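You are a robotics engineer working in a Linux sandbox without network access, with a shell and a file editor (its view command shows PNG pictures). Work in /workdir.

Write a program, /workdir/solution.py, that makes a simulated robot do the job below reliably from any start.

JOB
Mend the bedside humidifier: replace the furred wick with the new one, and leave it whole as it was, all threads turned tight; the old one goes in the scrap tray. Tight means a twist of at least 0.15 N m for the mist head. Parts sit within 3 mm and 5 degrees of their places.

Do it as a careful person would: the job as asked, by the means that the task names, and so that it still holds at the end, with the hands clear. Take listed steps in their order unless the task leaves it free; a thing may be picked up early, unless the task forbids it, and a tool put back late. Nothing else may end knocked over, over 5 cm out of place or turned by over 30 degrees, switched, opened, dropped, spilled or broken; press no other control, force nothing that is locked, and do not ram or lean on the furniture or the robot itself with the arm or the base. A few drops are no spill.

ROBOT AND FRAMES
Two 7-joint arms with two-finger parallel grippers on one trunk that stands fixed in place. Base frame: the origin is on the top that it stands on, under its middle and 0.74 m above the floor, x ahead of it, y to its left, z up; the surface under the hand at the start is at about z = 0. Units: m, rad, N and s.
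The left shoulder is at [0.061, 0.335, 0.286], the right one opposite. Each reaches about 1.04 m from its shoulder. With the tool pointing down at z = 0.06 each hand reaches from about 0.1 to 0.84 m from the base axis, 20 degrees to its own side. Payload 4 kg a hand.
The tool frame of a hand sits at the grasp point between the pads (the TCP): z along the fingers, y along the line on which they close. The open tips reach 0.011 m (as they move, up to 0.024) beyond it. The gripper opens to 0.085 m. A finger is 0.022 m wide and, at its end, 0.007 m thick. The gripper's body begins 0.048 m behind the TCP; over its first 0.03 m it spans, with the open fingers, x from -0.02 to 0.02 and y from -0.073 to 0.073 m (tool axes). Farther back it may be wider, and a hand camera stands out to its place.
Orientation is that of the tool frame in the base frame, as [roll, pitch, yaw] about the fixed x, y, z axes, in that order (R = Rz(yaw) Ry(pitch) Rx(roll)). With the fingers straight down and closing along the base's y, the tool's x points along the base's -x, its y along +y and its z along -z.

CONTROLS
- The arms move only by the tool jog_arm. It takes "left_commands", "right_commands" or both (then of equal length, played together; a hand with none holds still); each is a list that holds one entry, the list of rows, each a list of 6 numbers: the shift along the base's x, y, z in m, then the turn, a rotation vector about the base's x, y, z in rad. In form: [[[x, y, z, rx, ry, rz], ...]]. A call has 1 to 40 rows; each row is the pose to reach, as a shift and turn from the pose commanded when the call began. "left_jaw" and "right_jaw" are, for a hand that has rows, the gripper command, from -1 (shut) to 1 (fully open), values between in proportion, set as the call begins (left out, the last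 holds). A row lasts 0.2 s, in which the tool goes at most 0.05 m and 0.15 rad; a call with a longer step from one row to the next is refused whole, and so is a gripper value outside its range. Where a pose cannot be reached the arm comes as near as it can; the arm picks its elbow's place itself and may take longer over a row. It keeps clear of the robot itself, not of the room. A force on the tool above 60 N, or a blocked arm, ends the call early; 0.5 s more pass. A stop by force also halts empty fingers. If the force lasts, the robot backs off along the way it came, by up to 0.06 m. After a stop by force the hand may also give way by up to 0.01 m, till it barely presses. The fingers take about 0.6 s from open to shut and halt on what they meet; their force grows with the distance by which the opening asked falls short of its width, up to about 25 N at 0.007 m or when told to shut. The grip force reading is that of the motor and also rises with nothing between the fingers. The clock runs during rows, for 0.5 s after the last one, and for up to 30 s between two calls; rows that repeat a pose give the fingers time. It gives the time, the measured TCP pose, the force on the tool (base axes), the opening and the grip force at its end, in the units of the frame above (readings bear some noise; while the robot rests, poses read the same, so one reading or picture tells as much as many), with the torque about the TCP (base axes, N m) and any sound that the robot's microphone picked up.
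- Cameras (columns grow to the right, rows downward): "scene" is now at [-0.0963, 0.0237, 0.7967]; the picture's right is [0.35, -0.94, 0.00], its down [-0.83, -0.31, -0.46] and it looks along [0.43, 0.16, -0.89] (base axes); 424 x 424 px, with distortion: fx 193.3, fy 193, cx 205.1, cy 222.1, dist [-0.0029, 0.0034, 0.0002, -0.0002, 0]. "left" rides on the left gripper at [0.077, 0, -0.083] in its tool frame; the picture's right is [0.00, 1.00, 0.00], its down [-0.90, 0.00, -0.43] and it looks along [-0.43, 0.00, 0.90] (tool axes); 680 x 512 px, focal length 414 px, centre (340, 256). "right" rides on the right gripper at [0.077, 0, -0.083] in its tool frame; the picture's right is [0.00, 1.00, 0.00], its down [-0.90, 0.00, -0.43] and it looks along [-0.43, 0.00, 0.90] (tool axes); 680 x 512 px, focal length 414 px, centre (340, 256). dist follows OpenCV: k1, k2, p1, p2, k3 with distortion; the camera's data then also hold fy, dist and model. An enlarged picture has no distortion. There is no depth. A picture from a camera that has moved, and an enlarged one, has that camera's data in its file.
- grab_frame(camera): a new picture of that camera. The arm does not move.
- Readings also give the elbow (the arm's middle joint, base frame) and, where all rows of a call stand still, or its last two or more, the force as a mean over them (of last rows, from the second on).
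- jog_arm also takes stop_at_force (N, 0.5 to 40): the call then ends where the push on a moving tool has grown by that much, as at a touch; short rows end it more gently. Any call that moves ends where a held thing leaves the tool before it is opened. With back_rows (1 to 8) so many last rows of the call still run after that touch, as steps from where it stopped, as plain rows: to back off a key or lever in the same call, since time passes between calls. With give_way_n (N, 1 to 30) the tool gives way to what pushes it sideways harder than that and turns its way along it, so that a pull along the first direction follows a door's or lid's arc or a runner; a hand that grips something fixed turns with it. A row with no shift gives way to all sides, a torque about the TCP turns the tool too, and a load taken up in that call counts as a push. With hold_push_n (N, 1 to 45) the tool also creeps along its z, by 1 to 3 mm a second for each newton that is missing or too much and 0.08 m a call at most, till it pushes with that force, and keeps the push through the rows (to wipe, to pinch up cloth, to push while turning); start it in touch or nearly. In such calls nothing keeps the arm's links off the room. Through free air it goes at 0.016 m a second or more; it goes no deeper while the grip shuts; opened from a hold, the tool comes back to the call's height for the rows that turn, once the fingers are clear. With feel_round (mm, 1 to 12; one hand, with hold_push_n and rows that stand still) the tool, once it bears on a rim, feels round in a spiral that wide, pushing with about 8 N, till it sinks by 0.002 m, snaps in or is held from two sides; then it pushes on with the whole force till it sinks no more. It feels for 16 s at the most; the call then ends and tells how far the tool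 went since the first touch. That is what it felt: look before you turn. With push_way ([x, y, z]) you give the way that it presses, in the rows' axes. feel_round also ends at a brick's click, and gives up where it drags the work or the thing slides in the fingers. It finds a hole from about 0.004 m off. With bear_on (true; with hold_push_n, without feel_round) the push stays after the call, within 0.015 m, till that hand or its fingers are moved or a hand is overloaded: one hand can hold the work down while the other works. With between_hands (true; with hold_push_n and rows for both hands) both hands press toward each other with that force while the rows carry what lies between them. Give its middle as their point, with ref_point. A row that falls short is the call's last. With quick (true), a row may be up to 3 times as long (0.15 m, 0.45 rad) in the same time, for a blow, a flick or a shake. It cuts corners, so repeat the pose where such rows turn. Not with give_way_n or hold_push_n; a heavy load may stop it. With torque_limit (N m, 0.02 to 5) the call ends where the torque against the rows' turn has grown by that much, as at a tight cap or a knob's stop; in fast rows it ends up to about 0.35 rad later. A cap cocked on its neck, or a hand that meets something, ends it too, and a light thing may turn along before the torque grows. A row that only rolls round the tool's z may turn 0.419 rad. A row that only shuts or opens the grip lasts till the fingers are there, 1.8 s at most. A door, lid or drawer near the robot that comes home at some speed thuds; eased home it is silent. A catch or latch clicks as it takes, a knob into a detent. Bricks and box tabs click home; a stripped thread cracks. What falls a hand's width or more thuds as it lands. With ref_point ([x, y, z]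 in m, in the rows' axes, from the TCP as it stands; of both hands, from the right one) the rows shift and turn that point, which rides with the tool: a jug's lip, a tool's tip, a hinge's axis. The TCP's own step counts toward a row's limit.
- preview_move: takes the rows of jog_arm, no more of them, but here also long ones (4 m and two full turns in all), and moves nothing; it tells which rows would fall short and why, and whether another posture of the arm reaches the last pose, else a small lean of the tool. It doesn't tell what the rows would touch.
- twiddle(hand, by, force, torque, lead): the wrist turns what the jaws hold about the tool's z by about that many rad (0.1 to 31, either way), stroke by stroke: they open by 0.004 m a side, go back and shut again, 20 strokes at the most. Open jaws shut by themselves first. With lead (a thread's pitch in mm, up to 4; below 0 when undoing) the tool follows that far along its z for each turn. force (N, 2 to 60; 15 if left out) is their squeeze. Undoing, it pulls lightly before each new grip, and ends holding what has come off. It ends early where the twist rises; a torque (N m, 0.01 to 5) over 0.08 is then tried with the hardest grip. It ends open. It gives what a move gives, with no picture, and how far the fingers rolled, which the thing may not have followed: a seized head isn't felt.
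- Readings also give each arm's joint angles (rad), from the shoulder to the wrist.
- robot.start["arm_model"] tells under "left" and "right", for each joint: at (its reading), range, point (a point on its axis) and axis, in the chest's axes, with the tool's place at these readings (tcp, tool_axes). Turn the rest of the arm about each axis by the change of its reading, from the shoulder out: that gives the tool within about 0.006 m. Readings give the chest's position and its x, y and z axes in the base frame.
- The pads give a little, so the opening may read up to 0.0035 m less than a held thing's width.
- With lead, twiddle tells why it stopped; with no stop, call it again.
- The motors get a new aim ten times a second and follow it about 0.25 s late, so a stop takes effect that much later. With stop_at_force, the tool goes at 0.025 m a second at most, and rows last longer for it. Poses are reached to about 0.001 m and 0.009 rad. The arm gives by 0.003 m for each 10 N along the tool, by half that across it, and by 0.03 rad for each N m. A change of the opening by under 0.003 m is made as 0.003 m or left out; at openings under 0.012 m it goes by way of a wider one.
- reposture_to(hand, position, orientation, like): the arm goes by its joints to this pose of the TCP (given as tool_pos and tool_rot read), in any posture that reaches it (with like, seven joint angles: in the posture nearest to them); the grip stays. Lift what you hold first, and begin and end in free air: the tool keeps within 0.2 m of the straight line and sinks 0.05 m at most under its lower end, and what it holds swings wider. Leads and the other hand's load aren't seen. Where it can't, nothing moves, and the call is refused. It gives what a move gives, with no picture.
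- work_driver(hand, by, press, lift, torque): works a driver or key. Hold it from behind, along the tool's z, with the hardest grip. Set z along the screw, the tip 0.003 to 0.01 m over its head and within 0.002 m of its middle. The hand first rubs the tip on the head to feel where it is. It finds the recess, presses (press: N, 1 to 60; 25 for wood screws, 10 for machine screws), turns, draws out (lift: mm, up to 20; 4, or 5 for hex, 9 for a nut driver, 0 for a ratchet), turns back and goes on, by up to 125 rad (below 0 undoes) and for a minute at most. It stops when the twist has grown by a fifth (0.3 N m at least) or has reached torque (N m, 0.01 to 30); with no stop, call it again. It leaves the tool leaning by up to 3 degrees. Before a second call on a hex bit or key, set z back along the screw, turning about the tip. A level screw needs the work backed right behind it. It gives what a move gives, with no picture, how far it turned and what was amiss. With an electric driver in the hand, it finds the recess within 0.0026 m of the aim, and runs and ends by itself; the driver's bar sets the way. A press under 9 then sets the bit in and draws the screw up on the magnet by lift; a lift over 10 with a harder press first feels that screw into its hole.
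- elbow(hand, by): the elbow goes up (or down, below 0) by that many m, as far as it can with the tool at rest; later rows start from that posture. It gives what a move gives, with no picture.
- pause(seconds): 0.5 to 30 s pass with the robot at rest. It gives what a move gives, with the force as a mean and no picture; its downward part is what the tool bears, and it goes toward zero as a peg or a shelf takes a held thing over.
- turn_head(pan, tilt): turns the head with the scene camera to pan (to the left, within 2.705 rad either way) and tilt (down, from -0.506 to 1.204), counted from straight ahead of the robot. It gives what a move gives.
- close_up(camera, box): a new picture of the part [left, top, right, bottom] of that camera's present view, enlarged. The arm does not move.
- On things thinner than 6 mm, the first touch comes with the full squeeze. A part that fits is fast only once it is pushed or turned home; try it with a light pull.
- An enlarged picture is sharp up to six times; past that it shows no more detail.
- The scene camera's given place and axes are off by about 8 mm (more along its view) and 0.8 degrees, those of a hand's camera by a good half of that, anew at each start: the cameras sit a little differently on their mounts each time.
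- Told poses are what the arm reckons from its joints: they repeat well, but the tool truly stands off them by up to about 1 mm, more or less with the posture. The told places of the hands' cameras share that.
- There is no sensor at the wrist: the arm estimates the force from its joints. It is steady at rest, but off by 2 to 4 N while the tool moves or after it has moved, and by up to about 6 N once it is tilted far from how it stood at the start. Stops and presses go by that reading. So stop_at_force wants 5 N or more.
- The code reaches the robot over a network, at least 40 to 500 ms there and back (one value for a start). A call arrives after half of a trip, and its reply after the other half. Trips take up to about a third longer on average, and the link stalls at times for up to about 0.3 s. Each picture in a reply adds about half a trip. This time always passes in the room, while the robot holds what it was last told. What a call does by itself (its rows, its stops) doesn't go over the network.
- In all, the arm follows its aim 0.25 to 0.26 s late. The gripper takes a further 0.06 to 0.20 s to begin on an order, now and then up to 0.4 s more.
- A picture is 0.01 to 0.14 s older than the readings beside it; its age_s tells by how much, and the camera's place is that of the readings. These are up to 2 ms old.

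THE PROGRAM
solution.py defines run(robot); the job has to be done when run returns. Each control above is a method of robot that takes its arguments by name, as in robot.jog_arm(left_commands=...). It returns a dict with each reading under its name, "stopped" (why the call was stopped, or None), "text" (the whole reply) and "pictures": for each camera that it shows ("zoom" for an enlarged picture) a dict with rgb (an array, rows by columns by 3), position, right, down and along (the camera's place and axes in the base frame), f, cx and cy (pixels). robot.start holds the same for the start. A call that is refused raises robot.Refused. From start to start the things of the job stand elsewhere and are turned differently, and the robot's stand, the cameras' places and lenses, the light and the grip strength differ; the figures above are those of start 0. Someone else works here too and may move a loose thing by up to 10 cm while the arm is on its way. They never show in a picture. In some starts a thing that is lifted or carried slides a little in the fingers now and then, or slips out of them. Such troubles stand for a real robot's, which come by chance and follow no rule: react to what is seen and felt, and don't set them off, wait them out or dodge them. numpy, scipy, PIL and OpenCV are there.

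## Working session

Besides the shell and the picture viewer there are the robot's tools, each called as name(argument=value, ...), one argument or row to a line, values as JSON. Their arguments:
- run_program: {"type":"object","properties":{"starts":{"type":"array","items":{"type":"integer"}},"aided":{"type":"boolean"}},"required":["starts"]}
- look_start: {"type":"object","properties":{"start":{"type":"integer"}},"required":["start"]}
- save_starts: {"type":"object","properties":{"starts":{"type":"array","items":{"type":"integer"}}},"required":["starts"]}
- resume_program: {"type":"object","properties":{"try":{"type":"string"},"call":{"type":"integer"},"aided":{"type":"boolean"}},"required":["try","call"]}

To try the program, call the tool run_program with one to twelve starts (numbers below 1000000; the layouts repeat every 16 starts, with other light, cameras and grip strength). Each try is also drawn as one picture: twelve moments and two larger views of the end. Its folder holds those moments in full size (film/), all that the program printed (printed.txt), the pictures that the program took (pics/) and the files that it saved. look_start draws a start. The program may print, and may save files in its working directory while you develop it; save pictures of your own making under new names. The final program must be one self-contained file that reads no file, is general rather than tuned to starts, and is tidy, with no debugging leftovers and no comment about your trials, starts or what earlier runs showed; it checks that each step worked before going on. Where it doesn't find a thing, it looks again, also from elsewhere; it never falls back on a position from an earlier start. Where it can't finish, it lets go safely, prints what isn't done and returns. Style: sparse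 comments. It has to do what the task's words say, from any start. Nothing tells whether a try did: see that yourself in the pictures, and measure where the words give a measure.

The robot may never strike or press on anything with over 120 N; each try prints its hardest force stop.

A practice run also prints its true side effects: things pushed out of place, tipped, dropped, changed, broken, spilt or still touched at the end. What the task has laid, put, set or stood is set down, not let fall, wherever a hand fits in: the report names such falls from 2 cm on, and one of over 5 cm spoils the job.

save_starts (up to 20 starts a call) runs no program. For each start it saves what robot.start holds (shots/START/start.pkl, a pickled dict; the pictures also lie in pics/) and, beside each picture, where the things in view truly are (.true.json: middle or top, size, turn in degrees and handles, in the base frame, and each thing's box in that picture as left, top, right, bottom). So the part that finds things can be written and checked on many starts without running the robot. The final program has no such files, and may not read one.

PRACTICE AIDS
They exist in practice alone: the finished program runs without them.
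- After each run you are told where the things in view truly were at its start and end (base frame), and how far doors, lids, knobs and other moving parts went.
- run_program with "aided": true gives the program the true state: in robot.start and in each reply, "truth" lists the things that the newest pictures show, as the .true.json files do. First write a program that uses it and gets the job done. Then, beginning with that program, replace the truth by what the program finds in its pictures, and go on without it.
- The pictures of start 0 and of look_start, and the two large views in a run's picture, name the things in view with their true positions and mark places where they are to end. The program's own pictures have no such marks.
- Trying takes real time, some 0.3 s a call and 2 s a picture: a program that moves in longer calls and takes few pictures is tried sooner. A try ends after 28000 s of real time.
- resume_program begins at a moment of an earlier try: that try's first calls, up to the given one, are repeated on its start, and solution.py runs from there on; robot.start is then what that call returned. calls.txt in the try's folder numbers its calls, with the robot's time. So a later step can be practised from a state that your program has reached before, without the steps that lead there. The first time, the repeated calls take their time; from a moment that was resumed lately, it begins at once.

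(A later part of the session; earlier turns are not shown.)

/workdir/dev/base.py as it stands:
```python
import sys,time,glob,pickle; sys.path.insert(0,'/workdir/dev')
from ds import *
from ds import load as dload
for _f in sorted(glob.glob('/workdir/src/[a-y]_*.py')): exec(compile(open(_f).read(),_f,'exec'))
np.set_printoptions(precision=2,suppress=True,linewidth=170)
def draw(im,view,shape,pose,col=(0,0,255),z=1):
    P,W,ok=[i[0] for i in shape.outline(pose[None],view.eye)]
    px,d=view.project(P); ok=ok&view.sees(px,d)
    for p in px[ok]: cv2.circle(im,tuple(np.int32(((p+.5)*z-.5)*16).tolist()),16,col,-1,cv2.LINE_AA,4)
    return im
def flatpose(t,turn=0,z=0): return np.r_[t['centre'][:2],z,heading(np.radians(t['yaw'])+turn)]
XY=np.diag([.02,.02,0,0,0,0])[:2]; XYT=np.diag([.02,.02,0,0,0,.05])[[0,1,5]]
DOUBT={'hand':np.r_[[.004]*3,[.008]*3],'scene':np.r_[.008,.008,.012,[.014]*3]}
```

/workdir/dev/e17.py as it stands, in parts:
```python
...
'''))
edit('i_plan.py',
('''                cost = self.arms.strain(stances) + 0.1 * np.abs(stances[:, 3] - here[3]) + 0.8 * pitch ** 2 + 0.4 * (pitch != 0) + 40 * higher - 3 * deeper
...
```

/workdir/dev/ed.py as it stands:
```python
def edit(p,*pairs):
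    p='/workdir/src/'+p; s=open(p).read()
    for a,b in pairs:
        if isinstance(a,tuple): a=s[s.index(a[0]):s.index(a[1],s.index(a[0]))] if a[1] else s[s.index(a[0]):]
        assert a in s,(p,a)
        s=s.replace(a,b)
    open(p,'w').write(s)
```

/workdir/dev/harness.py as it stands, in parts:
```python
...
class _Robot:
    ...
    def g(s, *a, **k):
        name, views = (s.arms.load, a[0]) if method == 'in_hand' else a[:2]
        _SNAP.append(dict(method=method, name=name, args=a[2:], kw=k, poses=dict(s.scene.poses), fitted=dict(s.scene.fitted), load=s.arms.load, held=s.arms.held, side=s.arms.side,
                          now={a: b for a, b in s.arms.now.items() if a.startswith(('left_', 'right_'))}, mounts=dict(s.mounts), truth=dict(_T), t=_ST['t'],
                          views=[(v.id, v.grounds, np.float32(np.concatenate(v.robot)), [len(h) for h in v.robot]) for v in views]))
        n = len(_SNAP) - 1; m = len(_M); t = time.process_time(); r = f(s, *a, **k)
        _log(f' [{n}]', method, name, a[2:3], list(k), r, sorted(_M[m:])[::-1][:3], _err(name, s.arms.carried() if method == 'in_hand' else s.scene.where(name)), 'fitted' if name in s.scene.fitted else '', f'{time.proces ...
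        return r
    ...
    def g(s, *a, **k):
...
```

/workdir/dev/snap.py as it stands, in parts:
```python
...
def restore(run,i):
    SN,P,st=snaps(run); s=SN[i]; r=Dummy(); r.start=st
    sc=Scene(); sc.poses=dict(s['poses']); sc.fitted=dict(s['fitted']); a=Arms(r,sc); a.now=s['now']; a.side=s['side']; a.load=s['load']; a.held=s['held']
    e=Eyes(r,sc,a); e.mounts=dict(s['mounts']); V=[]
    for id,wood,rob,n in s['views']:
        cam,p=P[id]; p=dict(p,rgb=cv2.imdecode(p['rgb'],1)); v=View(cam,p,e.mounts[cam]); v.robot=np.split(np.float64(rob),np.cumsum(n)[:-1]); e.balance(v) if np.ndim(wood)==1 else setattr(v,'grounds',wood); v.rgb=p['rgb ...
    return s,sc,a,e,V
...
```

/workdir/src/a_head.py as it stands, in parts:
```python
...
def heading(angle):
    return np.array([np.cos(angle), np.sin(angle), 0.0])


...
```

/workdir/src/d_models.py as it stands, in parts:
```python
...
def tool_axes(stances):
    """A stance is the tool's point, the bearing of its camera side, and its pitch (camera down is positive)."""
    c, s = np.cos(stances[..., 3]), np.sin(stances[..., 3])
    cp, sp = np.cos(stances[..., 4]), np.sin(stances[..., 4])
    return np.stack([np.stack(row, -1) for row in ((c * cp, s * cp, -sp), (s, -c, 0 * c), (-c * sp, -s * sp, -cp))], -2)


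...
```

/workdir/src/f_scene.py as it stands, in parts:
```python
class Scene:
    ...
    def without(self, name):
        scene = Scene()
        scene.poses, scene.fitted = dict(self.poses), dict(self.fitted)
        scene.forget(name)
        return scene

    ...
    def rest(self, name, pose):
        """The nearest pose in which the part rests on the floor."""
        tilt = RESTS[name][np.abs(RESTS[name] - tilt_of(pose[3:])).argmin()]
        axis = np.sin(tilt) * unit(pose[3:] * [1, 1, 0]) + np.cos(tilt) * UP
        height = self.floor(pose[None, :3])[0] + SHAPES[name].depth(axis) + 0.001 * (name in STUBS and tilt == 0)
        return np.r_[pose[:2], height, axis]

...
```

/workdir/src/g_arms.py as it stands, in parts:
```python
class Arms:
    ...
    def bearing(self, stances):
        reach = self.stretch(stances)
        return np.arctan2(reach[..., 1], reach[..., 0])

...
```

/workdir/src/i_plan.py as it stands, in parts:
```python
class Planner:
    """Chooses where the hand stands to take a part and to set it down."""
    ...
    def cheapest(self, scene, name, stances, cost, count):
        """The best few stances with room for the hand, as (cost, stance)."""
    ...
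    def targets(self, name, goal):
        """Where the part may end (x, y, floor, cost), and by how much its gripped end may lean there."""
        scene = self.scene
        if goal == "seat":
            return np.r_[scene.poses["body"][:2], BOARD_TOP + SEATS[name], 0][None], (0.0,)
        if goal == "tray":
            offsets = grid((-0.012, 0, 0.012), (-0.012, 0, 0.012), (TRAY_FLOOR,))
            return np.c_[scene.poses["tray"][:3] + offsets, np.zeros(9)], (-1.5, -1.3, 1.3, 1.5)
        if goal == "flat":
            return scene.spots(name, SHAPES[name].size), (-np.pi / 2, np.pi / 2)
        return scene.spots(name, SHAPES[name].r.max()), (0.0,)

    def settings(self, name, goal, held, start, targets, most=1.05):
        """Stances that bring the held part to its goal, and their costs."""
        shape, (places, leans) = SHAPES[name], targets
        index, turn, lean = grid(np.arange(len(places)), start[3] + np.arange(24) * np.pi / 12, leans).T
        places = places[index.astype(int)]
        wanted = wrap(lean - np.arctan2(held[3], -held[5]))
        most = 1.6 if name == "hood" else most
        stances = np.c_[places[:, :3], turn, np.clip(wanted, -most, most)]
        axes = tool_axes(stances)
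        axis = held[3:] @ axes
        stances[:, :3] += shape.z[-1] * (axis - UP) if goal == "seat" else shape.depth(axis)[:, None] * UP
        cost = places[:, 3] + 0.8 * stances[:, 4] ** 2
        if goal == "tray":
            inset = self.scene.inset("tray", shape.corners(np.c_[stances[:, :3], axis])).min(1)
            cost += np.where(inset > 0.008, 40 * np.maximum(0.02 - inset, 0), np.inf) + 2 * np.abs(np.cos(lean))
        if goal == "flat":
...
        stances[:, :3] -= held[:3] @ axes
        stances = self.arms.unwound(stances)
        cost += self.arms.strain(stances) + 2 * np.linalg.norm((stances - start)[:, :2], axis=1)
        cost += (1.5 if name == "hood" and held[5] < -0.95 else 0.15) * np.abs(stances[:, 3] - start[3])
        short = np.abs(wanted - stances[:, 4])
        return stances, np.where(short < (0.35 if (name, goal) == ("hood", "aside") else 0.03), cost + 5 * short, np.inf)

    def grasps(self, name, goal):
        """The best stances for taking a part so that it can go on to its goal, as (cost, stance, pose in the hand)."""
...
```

```bash
cd /workdir/dev; grep -n "flat" ../src/*.py; python - <<'E'
from ed import edit
edit('i_plan.py',('''        stances[:, :3] -= held[:3] @ axes
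''','''        if goal == "flat":
            # Lying across the arm's reach, a part is easiest to stand up.
            cost += 2 * np.abs(np.cos(turn - self.arms.bearing(stances)))
        stances[:, :3] -= held[:3] @ axes
'''))
E
cat > t32.py <<'E'
from snap import *
s,sc,a,e,V=restore('032_start162',16); name='new wick'; pl=Planner(sc,a); g=np.random.default_rng(0)
p0=sc.poses[name].copy()
for k in range(8):
    p=p0.copy(); p[:3]+=heading(k*0.8)*0.09; p[3:]=heading(g.uniform(-.5,.5)); out=[]
    for side in ('left','right'):
        a.side=side; sc.poses[name]=sc.rest(name,p); G=pl.grasps(name,'flat')
        if not G: out.append(None); continue
        c,st,held=G[0]; P=pl.cheapest(sc.without(name),name,*pl.settings(name,'flat',held,st,pl.targets(name,'flat')),1)[0][1]
        ax=tool_axes(P); sc.poses[name]=sc.rest(name,np.r_[P[:3]+held[:3]@ax,held[3:]@ax]); G=pl.grasps(name,'aside')
        out.append((round(float(c),1),np.round(sc.poses[name][[0,1,3,4]],2).tolist(),round(float(G[0][0]),1) if G else None))
    print(np.round(p[:2],2),out)
E
cd ..; python dev/t32.py
```

```text
../src/b_shapes.py:2:# Shapes. A pose is six numbers: a position, then the axis of a round thing or the heading of a flat one.
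../src/i_plan.py:62:        if goal == "flat":
../src/j_job.py:233:                aside[name] = name, "flat"
[ 0.25 -0.23] [(2.6, [0.27, -0.13, -0.92, -0.39], 7.4), (3.8, [0.46, -0.31, -0.12, -0.99], None)]
[ 0.22 -0.17] [(2.7, [0.27, -0.13, -0.96, -0.29], 6.1), (3.5, [0.27, -0.13, 0.53, -0.85], None)]
[ 0.16 -0.14] [(3.0, [0.27, -0.13, -0.95, -0.32], 6.1), (4.6, [0.27, -0.13, 0.55, -0.83], None)]
[ 0.09 -0.17] [(4.1, [0.27, -0.13, -0.85, -0.53], 12.8), (6.3, [0.46, -0.31, -0.46, -0.89], None)]
[ 0.07 -0.24] [(5.2, [0.27, -0.13, -0.95, -0.31], 6.0), (5.2, [0.27, -0.1, 0.31, -0.95], None)]
[ 0.1 -0.3] [(6.1, [0.3, -0.14, -0.99, -0.15], 5.7), (5.2, [0.27, -0.13, 0.4, -0.92], None)]
[ 0.17 -0.32] [(5.1, [0.27, -0.13, 0.93, 0.36], 7.0), (4.4, [0.27, -0.13, 0.59, -0.81], None)]
[ 0.23 -0.29] [(3.2, [0.27, -0.13, 0.88, 0.47], 12.8), (3.9, [0.27, -0.13, 0.47, -0.88], None)]
```

```bash
cd /workdir; ls; wc -l src/*; cat build.sh; cat dev/t32.py
```

```text
__pycache__
build.sh
dev
pics
runs
shots
solution.py
src
start0
summ.py
v
   47 src/a_head.py
  135 src/b_shapes.py
  167 src/c_view.py
  100 src/d_models.py
   87 src/e_search.py
  123 src/f_scene.py
  199 src/g_arms.py
  290 src/h_eyes.py
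  120 src/i_plan.py
  361 src/j_job.py
 1629 total
#!/bin/sh
cd /workdir
python - "$1" <<'PY'
import glob,sys
text="\n\n\n".join(open(f).read().strip("\n") for f in sorted(glob.glob('src/[a-y]_*.py')))+"\n"
if sys.argv[1] in ('dev','inj'): text+=open('dev/harness.py').read()
if sys.argv[1]=='inj': text+=open('dev/inject.py').read()
open('solution.py','w').write(text)
PY
python -m py_compile solution.py && wc -l solution.py
from snap import *
s,sc,a,e,V=restore('032_start162',16); name='new wick'; pl=Planner(sc,a); g=np.random.default_rng(0)
p0=sc.poses[name].copy()
for k in range(8):
    p=p0.copy(); p[:3]+=heading(k*0.8)*0.09; p[3:]=heading(g.uniform(-.5,.5)); out=[]
    for side in ('left','right'):
        a.side=side; sc.poses[name]=sc.rest(name,p); G=pl.grasps(name,'flat')
        if not G: out.append(None); continue
        c,st,held=G[0]; P=pl.cheapest(sc.without(name),name,*pl.settings(name,'flat',held,st,pl.targets(name,'flat')),1)[0][1]
        ax=tool_axes(P); sc.poses[name]=sc.rest(name,np.r_[P[:3]+held[:3]@ax,held[3:]@ax]); G=pl.grasps(name,'aside')
        out.append((round(float(c),1),np.round(sc.poses[name][[0,1,3,4]],2).tolist(),round(float(G[0][0]),1) if G else None))
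    print(np.round(p[:2],2),out)
```

```bash
cd /workdir; cat src/a_head.py src/g_arms.py
```

```text
"""Replace the humidifier's wick: hood off, mist head off, old wick to the tray, new wick in, and back together."""
import cv2
import numpy as np
from scipy.optimize import least_squares
from scipy.spatial.transform import Rotation

UP = np.array([0.0, 0.0, 1.0])
ASKEW = np.array([0.8, 0.47, 0.37])
OPEN = 0.085
ROOM = 0.018
THREAD_PITCH, THREAD_ANGLE = 2.0, 6 * np.pi
TIGHT = 0.15
BOARD_TOP = 0.010
TRAY_FLOOR = 0.004
# Width between the pads, and how far down from the part's top the fingers reach.
GRIPS = {"hood": (0.034, 0.019), "mist head": (0.044, 0.025), "old wick": (0.022, 0.0125), "new wick": (0.022, 0.0125)}
# Between which heights over its seat a part first bears on the body; the head rests on top of its thread.
TOUCHES = {"hood": (-0.004, 0.003), "mist head": (0.0025, 0.0095), "new wick": (-0.005, 0.012)}


class Trouble(Exception):
    """A step did not work and may be tried again."""


class Surprise(Exception):
    """A closer look showed that another step is due."""


def unit(v):
    return v / np.maximum(np.linalg.norm(v, axis=-1, keepdims=True), 1e-9)


def wrap(angle):
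    return (angle + np.pi) % (2 * np.pi) - np.pi


def heading(angle):
    return np.array([np.cos(angle), np.sin(angle), 0.0])


def tilt_of(axis):
    return float(np.arccos(np.clip(axis[2], -1, 1)))


def grid(*axes):
    return np.stack(np.meshgrid(*axes, indexing="ij"), -1).reshape(-1, len(axes))


class Arms:
    """Moves one hand at a time; the other stays parked."""

    def __init__(self, robot, scene):
        self.robot, self.scene, self.now = robot, scene, robot.start
        self.shoulders = {side: np.array(robot.start["arm_model"][side]["point"][1]) + robot.start["chest position"]
                          for side in ("left", "right")}
        self.side = "left"
        self.load = None
        self.held = None

    def call(self, control, **arguments):
        try:
            self.now = getattr(self.robot, control)(**arguments)
        except self.robot.Refused as refusal:
            raise Trouble(f"{control} was refused: {refusal}") from None
        return self.now["stopped"] or ""

    def read(self, what, side=None):
        return np.array(self.now[f"{side or self.side}_{what}"])

    def axes(self, side=None):
        return Rotation.from_euler("xyz", self.read("tool_rot", side)).as_matrix().T

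    def stance(self):
        x, y, z = self.axes()
        stance = np.r_[self.read("tool_pos"), np.arctan2(y[0], -y[1]), np.arctan2(-x[2], -z[2])]
        wound = self.bearing(stance) - np.sign(self.shoulders[self.side][1]) * self.read("joint angles")[6]
        stance[3] = wound + wrap(stance[3] - wound)
        return stance

    def stretch(self, stances):
        return stances[..., :3] - 0.31 * tool_axes(stances)[..., 2, :] - self.shoulders[self.side]

    def bearing(self, stances):
        reach = self.stretch(stances)
        return np.arctan2(reach[..., 1], reach[..., 0])

    def unwound(self, stances):
        """The same stances, with the turn counted from the wrist's middle position."""
        stances, bearing = np.array(stances, float), self.bearing(stances)
        stances[..., 3] = bearing + wrap(stances[..., 3] - bearing)
        return stances

    def strain(self, stances):
        """A cost for how near the stances bring the joints to their ends, and the arm to the mast or the other arm."""
        reach = self.stretch(stances)
        length = np.linalg.norm(reach, axis=-1, keepdims=True)
        way = reach / length
        along = (length ** 2 + 0.42 ** 2 - 0.314 ** 2) / (2 * length)
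        elbow = along * way + np.sqrt(np.maximum(0.42 ** 2 - along ** 2, 0)) * unit(UP - way * way[..., 2:])
        forearm, (x, y, z) = unit(reach - elbow), np.moveaxis(tool_axes(stances), -2, 0)
        bend, hinge = np.arccos(np.clip((forearm * z).sum(-1), -1, 1)), unit(np.cross(forearm, z))
        roll = np.arccos(np.clip((hinge * unit(np.cross(UP, way))).sum(-1), -1, 1))
        twist = np.maximum(np.abs(wrap(stances[..., 3] - self.bearing(stances))), np.arccos(np.clip(-(hinge * y).sum(-1), -1, 1)))
        shoulder, length = self.shoulders[self.side], length[..., 0]
        limb = shoulder + np.array([elbow, (elbow + reach) / 2, reach, reach + 0.15 * z])
        room = np.min([np.linalg.norm(limb[..., :2] - post, axis=-1) for post in (shoulder[:2] * [1, -1], (-0.07, 0))], axis=(0, 1))
        aside = np.hypot(reach[..., 0], reach[..., 1])
        cost = 0.15 * twist ** 2 + 15 * np.maximum(np.abs(length - 0.48) - 0.17, 0) + 8 * np.maximum(0.2 - aside, 0)
        cost += 4 * np.maximum(np.abs(bend - 1.15) - 0.65, 0) + 4 * np.maximum(roll - 1.6, 0) + 20 * np.maximum(0.21 - room, 0)
        possible = (np.abs(length - 0.488) < 0.24) & (np.abs(bend - 1.1) < 0.92) & (twist < 2.5) & (room > 0.13)
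        return np.where(possible, cost, np.inf)

    def hulls(self):
        cube, share = grid((-1, 1), (-1, 1), (-1, 1)), grid((0, 1), (0, 1), (0, 1))
        hulls = []
        for side, shoulder in self.shoulders.items():
            point, axes = self.read("tool_pos", side), self.axes(side)
            hulls += [point + (low + share * (high - low)) @ axes for low, high in hand_boxes(self.read("width", side))]
            joints = [shoulder * [1, 1, 0], shoulder, self.read("elbow", side), point - 0.31 * axes[2]]
            hulls += [middle + 0.05 * cube for a, b in zip(joints, joints[1:]) for middle in np.linspace(a, b, 7)]
        return hulls

    def carried(self):
        return np.r_[self.read("tool_pos") + self.held[:3] @ self.axes(), self.held[3:] @ self.axes()]

    def hold(self, name, pose):
        self.load = name
        self.held = np.r_[self.axes() @ (pose[:3] - self.read("tool_pos")), self.axes() @ pose[3:]]

    def rows(self, stances):
        turns = Rotation.from_matrix(np.swapaxes(tool_axes(stances), 1, 2) @ self.axes()).as_rotvec()
        for before, turn in zip(turns, turns[1:]):
            if np.linalg.norm(turn - before) > np.pi:
                turn -= 2 * np.pi * unit(turn)
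        return {f"{self.side}_commands": [np.c_[stances[:, :3] - self.read("tool_pos"), turns].tolist()]}

    def reaches(self, path):
        legs = list(zip([self.stance(), *path], path))
        for coarse in (1, 2, 4):
            stances = np.concatenate([between(a, b, 0.1 * coarse, 0.4 * coarse)[1:] for a, b in legs])
            if len(stances) <= 40:
                break
        try:
            return "fall short" not in self.robot.preview_move(**self.rows(stances))["text"]
        except self.robot.Refused:
            return False

    def play(self, stances, width=None, **options):
        if width is not None:
            options[f"{self.side}_jaw"] = float(np.clip(width / 0.0425 - 1, -1, 1))
        most = 40 if np.ptp(stances[:, 3:], axis=0).sum() < 2.6 else 18
        for piece in np.array_split(stances, 1 + (len(stances) - 1) // most):
            stopped = self.call("jog_arm", **self.rows(piece), **options)
            if self.load and ("left the tool" in stopped or self.read("width") < GRIPS[self.load][0] - 0.008):
                name, pose, self.load = self.load, self.carried(), None
                self.scene.lose(name, pose)
                raise Trouble(f"the {name} slipped out")
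            if stopped:
                break
        return stopped

    def follow(self, path, width=None, pace=1.0):
        """Go through the stances, easing into each."""
        legs = [between(a, b, 0.03 * pace, 0.095, ease=True)[1:] for a, b in zip([self.stance(), *path], path)]
        stopped = self.play(np.concatenate([np.r_[leg, leg[-1:]] for leg in legs]), width)
        miss = self.stance() - path[-1]
        if np.linalg.norm(miss[:3]) > 0.005 or np.abs(wrap(miss[3:])).max() > 0.04:
            raise Trouble(f"the arm did not get where it was sent ({stopped})")

    def travel(self, path):
        self.follow(path, None if self.load else OPEN)

    def lower(self, goal, force, way=UP):
        """Go down until something holds the hand up; gives the height left over the goal."""
        for _ in range(4):
            left = self.stance()[2] - goal[2]
            start, close = goal + np.outer((left, min(left, 0.015)), np.r_[way, 0, 0])
            rows = np.r_[[start], between(start, close, 0.005, 1), between(close, goal, 0.0025, 1)[1:], [goal]]
            if not self.play(rows, stop_at_force=force) or not goal[2] + 0.008 < self.stance()[2] < start[2] - 0.003:
                break
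        return self.stance()[2] - goal[2]

    def twist(self, angle, push=9):
        """Turn about the upright while pressing down; gives the twist that the hand bears after it."""
        rows = [[0, 0, 0, 0, 0, turn] for turn in np.linspace(0, angle, 2 + int(abs(angle) / 0.05))[1:]]
        self.call("jog_arm", hold_push_n=push, **{f"{self.side}_commands": [rows + rows[-1:] * (1 if angle else 8)]})
        return self.read("wrist_torque")[2]

    def release(self):
        """Let go of the load; gives its pose."""
        pose, width, self.load = self.carried(), GRIPS[self.load][0], None
        self.jaws(width + ROOM)
        return pose

    def rise(self, by, width=None):
        self.follow([self.stance() + [0, 0, by, 0, 0]], width, 0.6)

    def jaws(self, width):
        self.play(np.tile(self.stance(), (5, 1)), width)

    def route(self, start, goal, cloud, margin):
        """Up, across and down, no higher than needed to clear everything."""
        for height in np.arange(max(start[2], goal[2]), 0.46, 0.01):
            first, second = np.r_[start[:2], height, start[3:]], np.r_[goal[:2], height, goal[3:]]
            if self.scene.clearance(between(first, second, 0.02, 0.2), cloud).min() >= margin:
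                break
        return [stance for stance, before in ((first, start), (second, first), (goal, second))
                if np.abs(stance - before).max() > 1e-4] or [goal]

    def way(self, goal, onward=()):
        """A route from here that the arm can follow, with the onward stances too; None if there is none."""
        start, cloud, margin = self.stance(), hand_cloud(OPEN), 0.035
        if self.load:
            cloud, margin = np.r_[hand_cloud(GRIPS[self.load][0]), SHAPES[self.load].skin(self.held)], 0.012
        path = self.route(start, goal, cloud, margin)
        if self.reaches([*path, *onward]):
            return path
        middle = np.r_[0.38, self.shoulders[self.side][1] / 3, 0.27, 0, 0]
        middle[3] = self.bearing(middle)
        path = self.route(start, middle, cloud, margin) + self.route(middle, goal, cloud, margin)
        return path if self.reaches([*path, *onward]) else None

    def park(self):
        """Bring the hand to its own side, out of the scene camera's view, in the arm's plain posture."""
        sign = np.sign(self.shoulders[self.side][1])
        goal = np.array([0.3, 0.56 * sign, 0.4, 0, 0])
        goal[3] = self.bearing(goal)
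        if np.linalg.norm((self.stance() - goal)[:3]) > 0.02:
            path = self.way(goal) if "leaflet" in self.scene.poses else None
            if path:
                self.travel(path)
            else:
                self.play(between(self.stance(), self.stance() * [0.94, 1, 0, 1, 1] + [0, 0, 0.42, 0, 0], 0.03, 1))
        if np.linalg.norm((self.stance() - goal)[:3]) < 0.02 and abs(self.read("joint angles")[2]) < 0.3:
            return
        self.call("reposture_to", hand=self.side, position=goal[:3].tolist(),
                  orientation=Rotation.from_matrix(tool_axes(goal).T).as_euler("xyz").tolist(),
                  like=[float(-sign * goal[3]), 0.2, 0, 1.5, 0, 1.45, 0])


def between(start, goal, step, turn, ease=False):
    change = goal - start
    count = int(np.ceil(max(np.linalg.norm(change[:3]) / step, np.linalg.norm(change[3:]) / turn, 1)))
    share = np.linspace(0, 1, count + 1)
    return start + np.outer(share ** 2 * (3 - 2 * share) if ease else share, change)
```

```bash
cd /workdir; cat src/i_plan.py
```

```text
class Planner:
    """Chooses where the hand stands to take a part and to set it down."""

    def __init__(self, scene, arms):
        self.scene, self.arms = scene, arms

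    @staticmethod
    def crowding(scene, name, stances):
        width, way = GRIPS[name][0], way_in(name, stances) if name in scene.poses else UP
        lifts = [lift * way for lift in (0.0, 0.02, 0.045, 0.075)]
        wide, shut = hand_cloud(width + ROOM), hand_cloud(width)
        tips = wide[:, 2] > -0.012
        near = np.minimum(scene.clearance(stances, wide[tips], (), lifts), scene.clearance(stances, shut[shut[:, 2] > 0], (name,)))
        far = scene.clearance(stances, wide[~tips], (), lifts)
        return np.where((near > 0.001) & (far > 0.006), 40 * np.maximum(0.012 - near, 0) + 40 * np.maximum(0.025 - far, 0), np.inf)

    def cheapest(self, scene, name, stances, cost, count):
        """The best few stances with room for the hand, as (cost, stance)."""
        order = np.argsort(cost)[:min(np.isfinite(cost).sum(), 200)]
        found = []
        for i in range(0, len(order), 12):
            some = order[i:i + 12]
            if len(found) >= count and cost[some[0]] + 0.2 > found[count - 1][0]:
                break
            found += [pair for pair in zip(cost[some] + self.crowding(scene, name, stances[some]), stances[some]) if pair[0] < 99]
            found.sort(key=lambda pair: pair[0])
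        return found[:count]

    def holds(self, name, pose, plumb):
        """For each way that the part can lie between the fingers: its pose there, the stances, and their costs."""
        (width, depth), here = GRIPS[name], self.arms.stance()
        upright = abs(pose[5]) > 0.995
        turns = (here[3] if upright else np.arctan2(pose[4], pose[3])) + np.arange(24) * np.pi / 12
        ends = (-1,) if name == "mist head" and pose[5] < -0.5 else (1, -1) if name in STUBS and pose[5] < 0.5 else (1,)
        pitches = (0.0,) if plumb else np.arange(-8, 9) * 0.13
        options = grid(ends, pitches, (0, 0.015, 0.04) if name in STUBS else (0,), (0,) if upright else (0, 0.003, 0.006))
        for end, pitch, deeper, higher in options:
            for turn in [turns] if upright else [turns[:1], turns[12:13], turns[1:12], turns[13:]]:
                stances = np.c_[np.zeros((len(turn), 3)), turn, pitch + 0 * turn]
                axes = tool_axes(stances)
                axis = axes @ (end * pose[3:])
                along = SHAPES[name].z[-1] - depth - deeper + 0.011 * np.abs(axis[:, ::2]).sum(1, keepdims=True)
                offset = axes[:, 2] * (fingertip(width) - 0.011) - along * end * pose[3:] - higher * UP
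                stances[:, :3] = pose[:3] - offset
                stances = self.arms.unwound(stances)
                cost = np.maximum(self.arms.strain(stances), self.arms.strain(before_grasp(name, stances)))
                cost += 0.1 * np.abs(stances[:, 3] - here[3]) + 0.8 * pitch ** 2 + 0.4 * (pitch != 0) + 40 * higher - 3 * deeper
                cost = np.where((np.abs(axis[:, 1]) < 0.12) & (axis[:, 2] < 0.2), cost + 3 * np.abs(axis[:, 1]), np.inf)
                if np.isfinite(cost.min()):
                    best = cost.argmin()
                    yield np.r_[axes[best] @ offset[best], axis[best] * (1 if name in STUBS else end)], stances, cost

    def targets(self, name, goal):
        """Where the part may end (x, y, floor, cost), and by how much its gripped end may lean there."""
        scene = self.scene
        if goal == "seat":
            return np.r_[scene.poses["body"][:2], BOARD_TOP + SEATS[name], 0][None], (0.0,)
        if goal == "tray":
            offsets = grid((-0.012, 0, 0.012), (-0.012, 0, 0.012), (TRAY_FLOOR,))
            return np.c_[scene.poses["tray"][:3] + offsets, np.zeros(9)], (-1.5, -1.3, 1.3, 1.5)
        if goal == "flat":
            return scene.spots(name, SHAPES[name].size), (-np.pi / 2, np.pi / 2)
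        return scene.spots(name, SHAPES[name].r.max()), (0.0,)

    def settings(self, name, goal, held, start, targets, most=1.05):
        """Stances that bring the held part to its goal, and their costs."""
        shape, (places, leans) = SHAPES[name], targets
        index, turn, lean = grid(np.arange(len(places)), start[3] + np.arange(24) * np.pi / 12, leans).T
        places = places[index.astype(int)]
        wanted = wrap(lean - np.arctan2(held[3], -held[5]))
        most = 1.6 if name == "hood" else most
        stances = np.c_[places[:, :3], turn, np.clip(wanted, -most, most)]
        axes = tool_axes(stances)
        axis = held[3:] @ axes
        stances[:, :3] += shape.z[-1] * (axis - UP) if goal == "seat" else shape.depth(axis)[:, None] * UP
        cost = places[:, 3] + 0.8 * stances[:, 4] ** 2
        if goal == "tray":
            inset = self.scene.inset("tray", shape.corners(np.c_[stances[:, :3], axis])).min(1)
            cost += np.where(inset > 0.008, 40 * np.maximum(0.02 - inset, 0), np.inf) + 2 * np.abs(np.cos(lean))
        if goal == "flat":
            # Lying across the arm's reach, a part is easiest to stand up.
            cost += 2 * np.abs(np.cos(turn - self.arms.bearing(stances)))
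        stances[:, :3] -= held[:3] @ axes
        stances = self.arms.unwound(stances)
        cost += self.arms.strain(stances) + 2 * np.linalg.norm((stances - start)[:, :2], axis=1)
        cost += (1.5 if name == "hood" and held[5] < -0.95 else 0.15) * np.abs(stances[:, 3] - start[3])
        short = np.abs(wanted - stances[:, 4])
        return stances, np.where(short < (0.35 if (name, goal) == ("hood", "aside") else 0.03), cost + 5 * short, np.inf)

    def grasps(self, name, goal):
        """The best stances for taking a part so that it can go on to its goal, as (cost, stance, pose in the hand)."""
        pose, before, after = self.scene.where(name), self.scene.without(name), self.scene.without(name)
        before.poses[name] = pose
        targets = goal and self.targets(name, goal)
        ranked = []
        for held, stances, cost in self.holds(name, pose, goal is None or name == "mist head" and name in self.scene.fitted):
            onward = self.settings(name, goal, held, stances[cost.argmin()], targets)[1].min() if goal else 0
            ranked.append((cost.min() + onward, held, stances, cost))
        found = []
        for least, held, stances, cost in sorted(ranked, key=lambda hold: hold[0]):
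            if least > 99 or len(found) > 5 and least + 0.5 > found[0][0]:
                break
            for first, stance in self.cheapest(before, name, stances, cost, 3):
                onward = self.cheapest(after, name, *self.settings(name, goal, held, stance, targets), 1) if goal else [(0,)]
                if not onward:
                    break
                found.append((first + onward[0][0], stance, held))
            found.sort(key=lambda grasp: grasp[0])
        return found

    def placings(self, goal):
        """The best stances for setting the load down, with leeway for how it has shifted in the fingers."""
        name = self.arms.load
        stances, costs = self.settings(name, goal, self.arms.held, self.arms.stance(), self.targets(name, goal), 1.3)
        for leeway in np.outer((0.0, 0.005), np.r_[UP, 0, 0]):
            found = self.cheapest(self.scene, name, stances + leeway, costs, 24)
            if found:
                return [(cost, stance - leeway) for cost, stance in found]
        return []
```

```bash
cd /workdir; cat src/j_job.py
```

```text
class Job:
    def __init__(self, robot):
        self.scene = Scene()
        self.arms = Arms(robot, self.scene)
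        self.eyes = Eyes(robot, self.scene, self.arms)
        self.planner = Planner(self.scene, self.arms)
        self.calibrated = set()
        self.stuck = None
        self.origin = None
        self.thread = "tight"

    def over(self, point, height, turn=0.0, pitch=0.0):
        stance = np.r_[point[:2], height, 0, pitch]
        stance[3] = self.arms.bearing(stance) + turn
        return stance

    def vantages(self, pose):
        """Stances from which the hand's camera has a good view of a place."""
        stances = np.array([self.over(pose, 0.22, *angles) for angles in ((0, 0), (1, 0), (-1, 0), (0, -0.5), (0, 0.5))])
        stances[:, :2] -= 0.18 * tool_axes(stances)[:, 2, :2]
        return stances

    def way_to_any(self, stances):
        ways = (self.arms.way(stance) for stance in stances if np.isfinite(self.arms.strain(stance)))
        return next(filter(None, ways), None)

    def go(self, *stances):
        path = self.way_to_any(stances)
        if path:
            self.arms.travel(path)
        return bool(path)

    def prepare(self):
        arms, eyes, scene = self.arms, self.eyes, self.scene
        for arms.side in ("left", "right"):
            arms.park()
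        overhead = eyes.first_look()
        strains = {}
        for arms.side in ("left", "right"):
            places = [scene.poses[name] for name in ("body", "body", "tray", "new wick") if name in scene.poses]
            strains[arms.side] = sum(min(arms.strain(self.over(place, 0.15)), 2) for place in places)
        arms.side = min(strains, key=strains.get)
        views = self.calibrate(overhead)
        eyes.track("tray", [overhead])
        eyes.review([overhead])
        if "new wick" in scene.poses:
            self.inspect("new wick")
        eyes.find_sockets([overhead, views[0]])

    def calibrate(self, overhead=None):
        views = []
        for height, turn, pitch in ((0.34, 1.3, 0), (0.23, 1.3, 0), (0.23, -1.3, 0), (0.25, -0.6, 0.3), (0.23, 0, 0)):
            if self.go(self.over(self.scene.poses["body"], height, turn, pitch)):
                views.append(self.eyes.look(self.arms.side))
        if len(views) < 3 or not self.eyes.calibrate(views, overhead):
            raise Trouble("the hand camera could not be set up")
        self.calibrated.add(self.arms.side)
        return views

    def choose_hand(self, cost):
        """Change hands if the other one has it much easier."""
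        arms, costs = self.arms, {}
        own = arms.side
        for arms.side in (own, "right" if own == "left" else "left"):
            costs[arms.side] = cost() + 2.5 * (arms.side != own) + 8 * (arms.side == self.stuck)
            if costs[own] < 5:
                break
        arms.side, best = own, min(costs, key=costs.get)
        if best != own:
            arms.park()
            arms.side = best
        if best not in self.calibrated:
            self.calibrate()

    def approach(self, options, hover, look):
        """Hover over the best reachable option and look, until the choice stays where the hand is."""
        arms, looks, parked = self.arms, 0, False
        while True:
            choices = options()
            for _, stance, *rest in choices:
                above = hover(stance)
                if looks and (np.abs(above - arms.stance()) < [0.006, 0.006, 0.012, 0.08, 0.08]).all() and arms.reaches([stance]):
                    return stance, *rest
                path = arms.way(above, [stance])
                if path:
                    break
            else:
                if parked or not choices:
                    self.stuck = arms.side
                    raise Trouble("there is no way to get there")
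                arms.park()
                looks, parked = 0, True
                continue
            arms.travel(path)
            if looks == 3:
                return stance, *rest
            look()
            looks += 1

    def grip(self, name, goal):
        """Shut the fingers on a part; gives its pose in the hand."""
        arms, eyes, scene = self.arms, self.eyes, self.scene
        width = GRIPS[name][0]

        def look():
            if not eyes.follow(name):
                if name not in scene.fitted:
                    scene.lose(name, scene.poses[name])
                raise Trouble(f"the {name} is not where it was")
            eyes.review([eyes.overhead()], skip=name)
            if self.next_step() != (name, goal):
                raise Surprise

        def grasps():
            return self.planner.grasps(name, goal)

        if self.stuck and name not in scene.fitted and not self.inspect(name):
            raise Trouble(f"the {name} is not where it seemed to be")
        self.choose_hand(lambda: min((cost for cost, *_ in grasps()), default=np.inf))
        stance, held = self.approach(grasps, lambda stance: before_grasp(name, stance), look)
        self.stuck = None
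        arms.jaws(width + ROOM)
        if arms.lower(stance, 9, way_in(name, stance)) > 0.003:
            raise Trouble(f"something is in the way to the {name}")
        arms.jaws(0)
        if abs(arms.read("width") - width + 0.001) > 0.004:
            raise Trouble(f"the fingers missed the {name}")
        return held

    def put(self, goal):
        arms, eyes, scene = self.arms, self.eyes, self.scene
        name, shape = arms.load, SHAPES[arms.load]

        def hover(stance):
            top = BOARD_TOP + scene.shape("body").z[-1] + 0.015 if goal == "seat" else 0.11
            return np.r_[stance[:2], top - (shape.skin(arms.held) @ tool_axes(stance))[:, 2].min(), stance[3:]]

        def look():
            views = eyes.both(arms.carried() - [0, 0, 0.04, 0, 0, 0])
            eyes.in_hand(views)
            if goal in ("seat", "tray"):
                eyes.track("body" if goal == "seat" else goal, views)
            eyes.review([eyes.overhead()], skip="body" if goal == "seat" else goal)

        low, high = TOUCHES[name] if goal == "seat" else (-0.01, 0.006)
        for _ in range(4):
            stance, = self.approach(lambda: self.planner.placings(goal), hover, look)
            if low < arms.lower(stance - [0, 0, 0.007, 0, 0], 7) - 0.007 < high:
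                break
            arms.rise(hover(stance)[2] - arms.stance()[2])
        else:
            raise Trouble(f"the {name} does not come to rest where it should")
        self.let_go()

    def let_go(self):
        arms, name = self.arms, self.arms.load
        self.scene.poses[name] = arms.release()
        arms.rise(max(0.05, 0.135 - arms.stance()[2]))
        if not self.eyes.follow(name):
            self.scene.lose(name, self.scene.poses[name])
            raise Trouble(f"the {name} did not stay where it was put")

    def carry(self, name, goal):
        held = self.grip(name, goal)
        if name == "mist head" and name in self.scene.fitted and self.thread != "free":
            self.unscrew()
        self.scene.forget(name)
        self.origin = self.arms.stance()
        self.arms.load, self.arms.held = name, held * [1, 0, 1, 1, 0, 1]
        self.put(goal)

    def unscrew(self):
        """Break the head loose while pressing, so that the body stays put, then twirl it off."""
        arms, self.thread = self.arms, "engaged"
        start = arms.read("tool_pos")
        if self.scene.fitted["mist head"] < SEATS["mist head"] + 0.004:
            arms.twist(0.0)
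            arms.twist(0.5)
        for _ in range(4):
            if "still held" in arms.call("twiddle", hand=arms.side, by=-25, lead=-THREAD_PITCH, force=20):
                self.thread = "free"
                return
            if np.linalg.norm(arms.read("tool_pos") - start - 0.004 * UP) > 0.005:
                raise Trouble("the fingers crept off the mist head")
        raise Trouble("the mist head does not come off")

    def tighten(self):
        """Twirl the head nearly home, turn it tight, and see that it is down on its seat."""
        arms, eyes, scene = self.arms, self.eyes, self.scene
        self.grip("mist head", None)
        gap = scene.fitted["mist head"] - SEATS["mist head"]
        undone = THREAD_ANGLE if self.thread == "free" else 2 * np.pi * (1000 * gap - 0.8) / THREAD_PITCH
        self.thread = "engaged"
        for _ in range(5):
            if undone < 1.1:
                break
            stopped = arms.call("twiddle", hand=arms.side, by=min(undone - 0.8, 25), lead=THREAD_PITCH, force=20, torque=0.22)
            undone = 0.0 if "rose to the torque" in stopped else undone - arms.now["fingers rolled"]
        twist = self.turn_home(undone)
        arms.jaws(GRIPS["mist head"][0] + ROOM)
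        arms.rise(0.05)
        if not eyes.follow("mist head"):
            raise Trouble("the mist head is not where it was")
        if twist < TIGHT:
            raise Trouble("the mist head is not tight yet")
        self.thread = "tight" if scene.fitted.get("mist head", 1) < SEATS["mist head"] + 0.003 else "jammed"

    def turn_home(self, undone):
        """The last part of the turn, pressing ever harder so that the body does not spin; gives the twist reached."""
        arms = self.arms
        start = arms.stance()
        start[3] = arms.bearing(start) + 0.8
        arms.follow([start], GRIPS["mist head"][0] + ROOM)
        arms.jaws(0)
        step = np.clip(undone - 0.1, 0, 1) / 5
        slack = np.mean([arms.twist(0.0)] + [arms.twist(-step) for _ in range(5)])
        twists, most = [], 0.55 * float(arms.read("finger_force"))
        for push in (12, 14, 15, 16, 17, 18, 20):
            twists.append(arms.twist(-0.11 if twists else -0.25, min(push, most)) - slack)
            if len(twists) > 2 and np.mean(twists[-3:]) > 1.8 * TIGHT:
                break
        arms.twist(0.0, 6)
        return max(np.mean(twists), np.mean(twists[-3:]))

    def next_step(self):
        """The part to see to and where it is to go; None when all is done."""
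        scene = self.scene
        aside = {name: (name, "aside") for name in SHAPES}
        # What cannot be stood up in one move is first laid on its side in a handier place.
        for name in scene.poses.keys() & {"mist head", "new wick"}:
            if scene.poses[name][5] < (0.5 if self.stuck else -0.5):
                aside[name] = name, "flat"
        if "new wick" not in scene.fitted or self.thread == "jammed":
            for name in ("hood", "mist head"):
                if not scene.stands(name):
                    return aside[name]
        if not scene.scrapped():
            return "old wick", "tray"
        for name in ("new wick", "mist head", "hood"):
            if name not in scene.fitted:
                return (name, "seat") if scene.stands(name) else aside[name]
            if name == "mist head" and self.thread != "tight":
                return name, None
        return None

    def inspect(self, name):
        """Look at a part from close by until it lies still; False if it is not there after all."""
        arms, scene = self.arms, self.scene
        for _ in range(20):
            last = scene.where(name)
            self.choose_hand(lambda: 0 if self.way_to_any(self.vantages(last)) else np.inf)
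            if not (self.go(*self.vantages(last)) and self.eyes.follow(name)):
                scene.mistaken.append((name, last))
                scene.forget(name)
                return False
            if (np.abs(scene.where(name) - last) < np.repeat([0.003, 0.04], 3)).all():
                break
            arms.call("pause", seconds=2)
        return True

    def find(self, name):
        """Look for a lost thing from above, then all over the table with the hand's camera."""
        arms, eyes, scene = self.arms, self.eyes, self.scene

        def spot(view):
            if name == "tray":
                return eyes.track(name, [view], wide=True)
            while eyes.sight(name, [view], wide=True):
                if self.inspect(name):
                    return True
            return False

        arms.park()
        if spot(eyes.overhead()) or spot(eyes.look("scene")):
            return
        for x, y in grid((0.25, 0.45, 0.62), (-0.35, -0.12, 0.12, 0.35)):
            if self.go(self.over(np.array([x, y]), 0.3)) and spot(eyes.look(arms.side)):
                return
        scene.mistaken.clear()
        raise Trouble(f"the {name} is nowhere to be seen")

    def survey(self):
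        """Get out of the view and check on everything."""
        self.arms.park()
        if not self.calibrated:
            return
        view, scene = self.eyes.overhead(), self.scene
        top = max(scene.fitted, key=SEATS.get, default=None)
        self.eyes.track("body", [view]) or self.eyes.track("body", [view], wide=True)
        if top and not self.eyes.unchanged(top, view):
            self.eyes.sight(top, [view], wide=True)
        self.eyes.review([view], drop=True)

    def back_off(self):
        """Set down what is held, and get the fingers clear."""
        arms = self.arms
        if arms.load:
            try:
                return self.put("aside")
            except Trouble as trouble:
                print(f"{trouble}; putting it back")
        if arms.load:
            self.go(self.origin + [0, 0, 0.11, 0, 0])
            arms.lower(arms.stance() * [1, 1, 0, 1, 1], 7)
            self.let_go()
        elif arms.read("finger_force") > 5 and arms.read("width") > 0.01:
            arms.jaws(arms.read("width") + ROOM)
        if arms.stance()[2] < 0.2:
            arms.rise(0.21 - arms.stance()[2])

    def advance(self):
        """Do the next thing; True once nothing is left."""
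        scene = self.scene
        if not self.calibrated:
            self.prepare()
        if self.next_step() is None:
            self.survey()
            return self.next_step() is None
        name, goal = self.next_step()
        lost = [thing for thing in (name, "tray", "new wick") if scene.where(thing) is None]
        if lost:
            self.find(lost[0])
        elif goal is None:
            self.tighten()
        else:
            self.carry(name, goal)
        return False

    def give_up(self):
        scene = self.scene
        for step in (self.back_off, self.arms.park):
            try:
                step()
            except Trouble as trouble:
                print(trouble)
        done = {"put the old wick in the scrap tray": scene.scrapped(), "fit the new wick": "new wick" in scene.fitted,
                "screw the mist head tight": "mist head" in scene.fitted and self.thread == "tight",
                "put the hood on": "hood" in scene.fitted}
        print("Not done:", "; ".join(task for task in done if not done[task]) or "the last check")


def run(robot):
    job, troubles, shaken = Job(robot), 0, False
    for _ in range(60):
        try:
            if shaken:
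                job.back_off()
                job.survey()
                shaken = False
            if job.advance():
                print("The wick is replaced, the mist head is tight and the hood is back on.")
                return
        except Surprise:
            pass
        except Trouble as trouble:
            print(f"{trouble}; looking again")
            troubles, shaken = troubles + 1, True
            if troubles == 12:
                break
    job.give_up()
```

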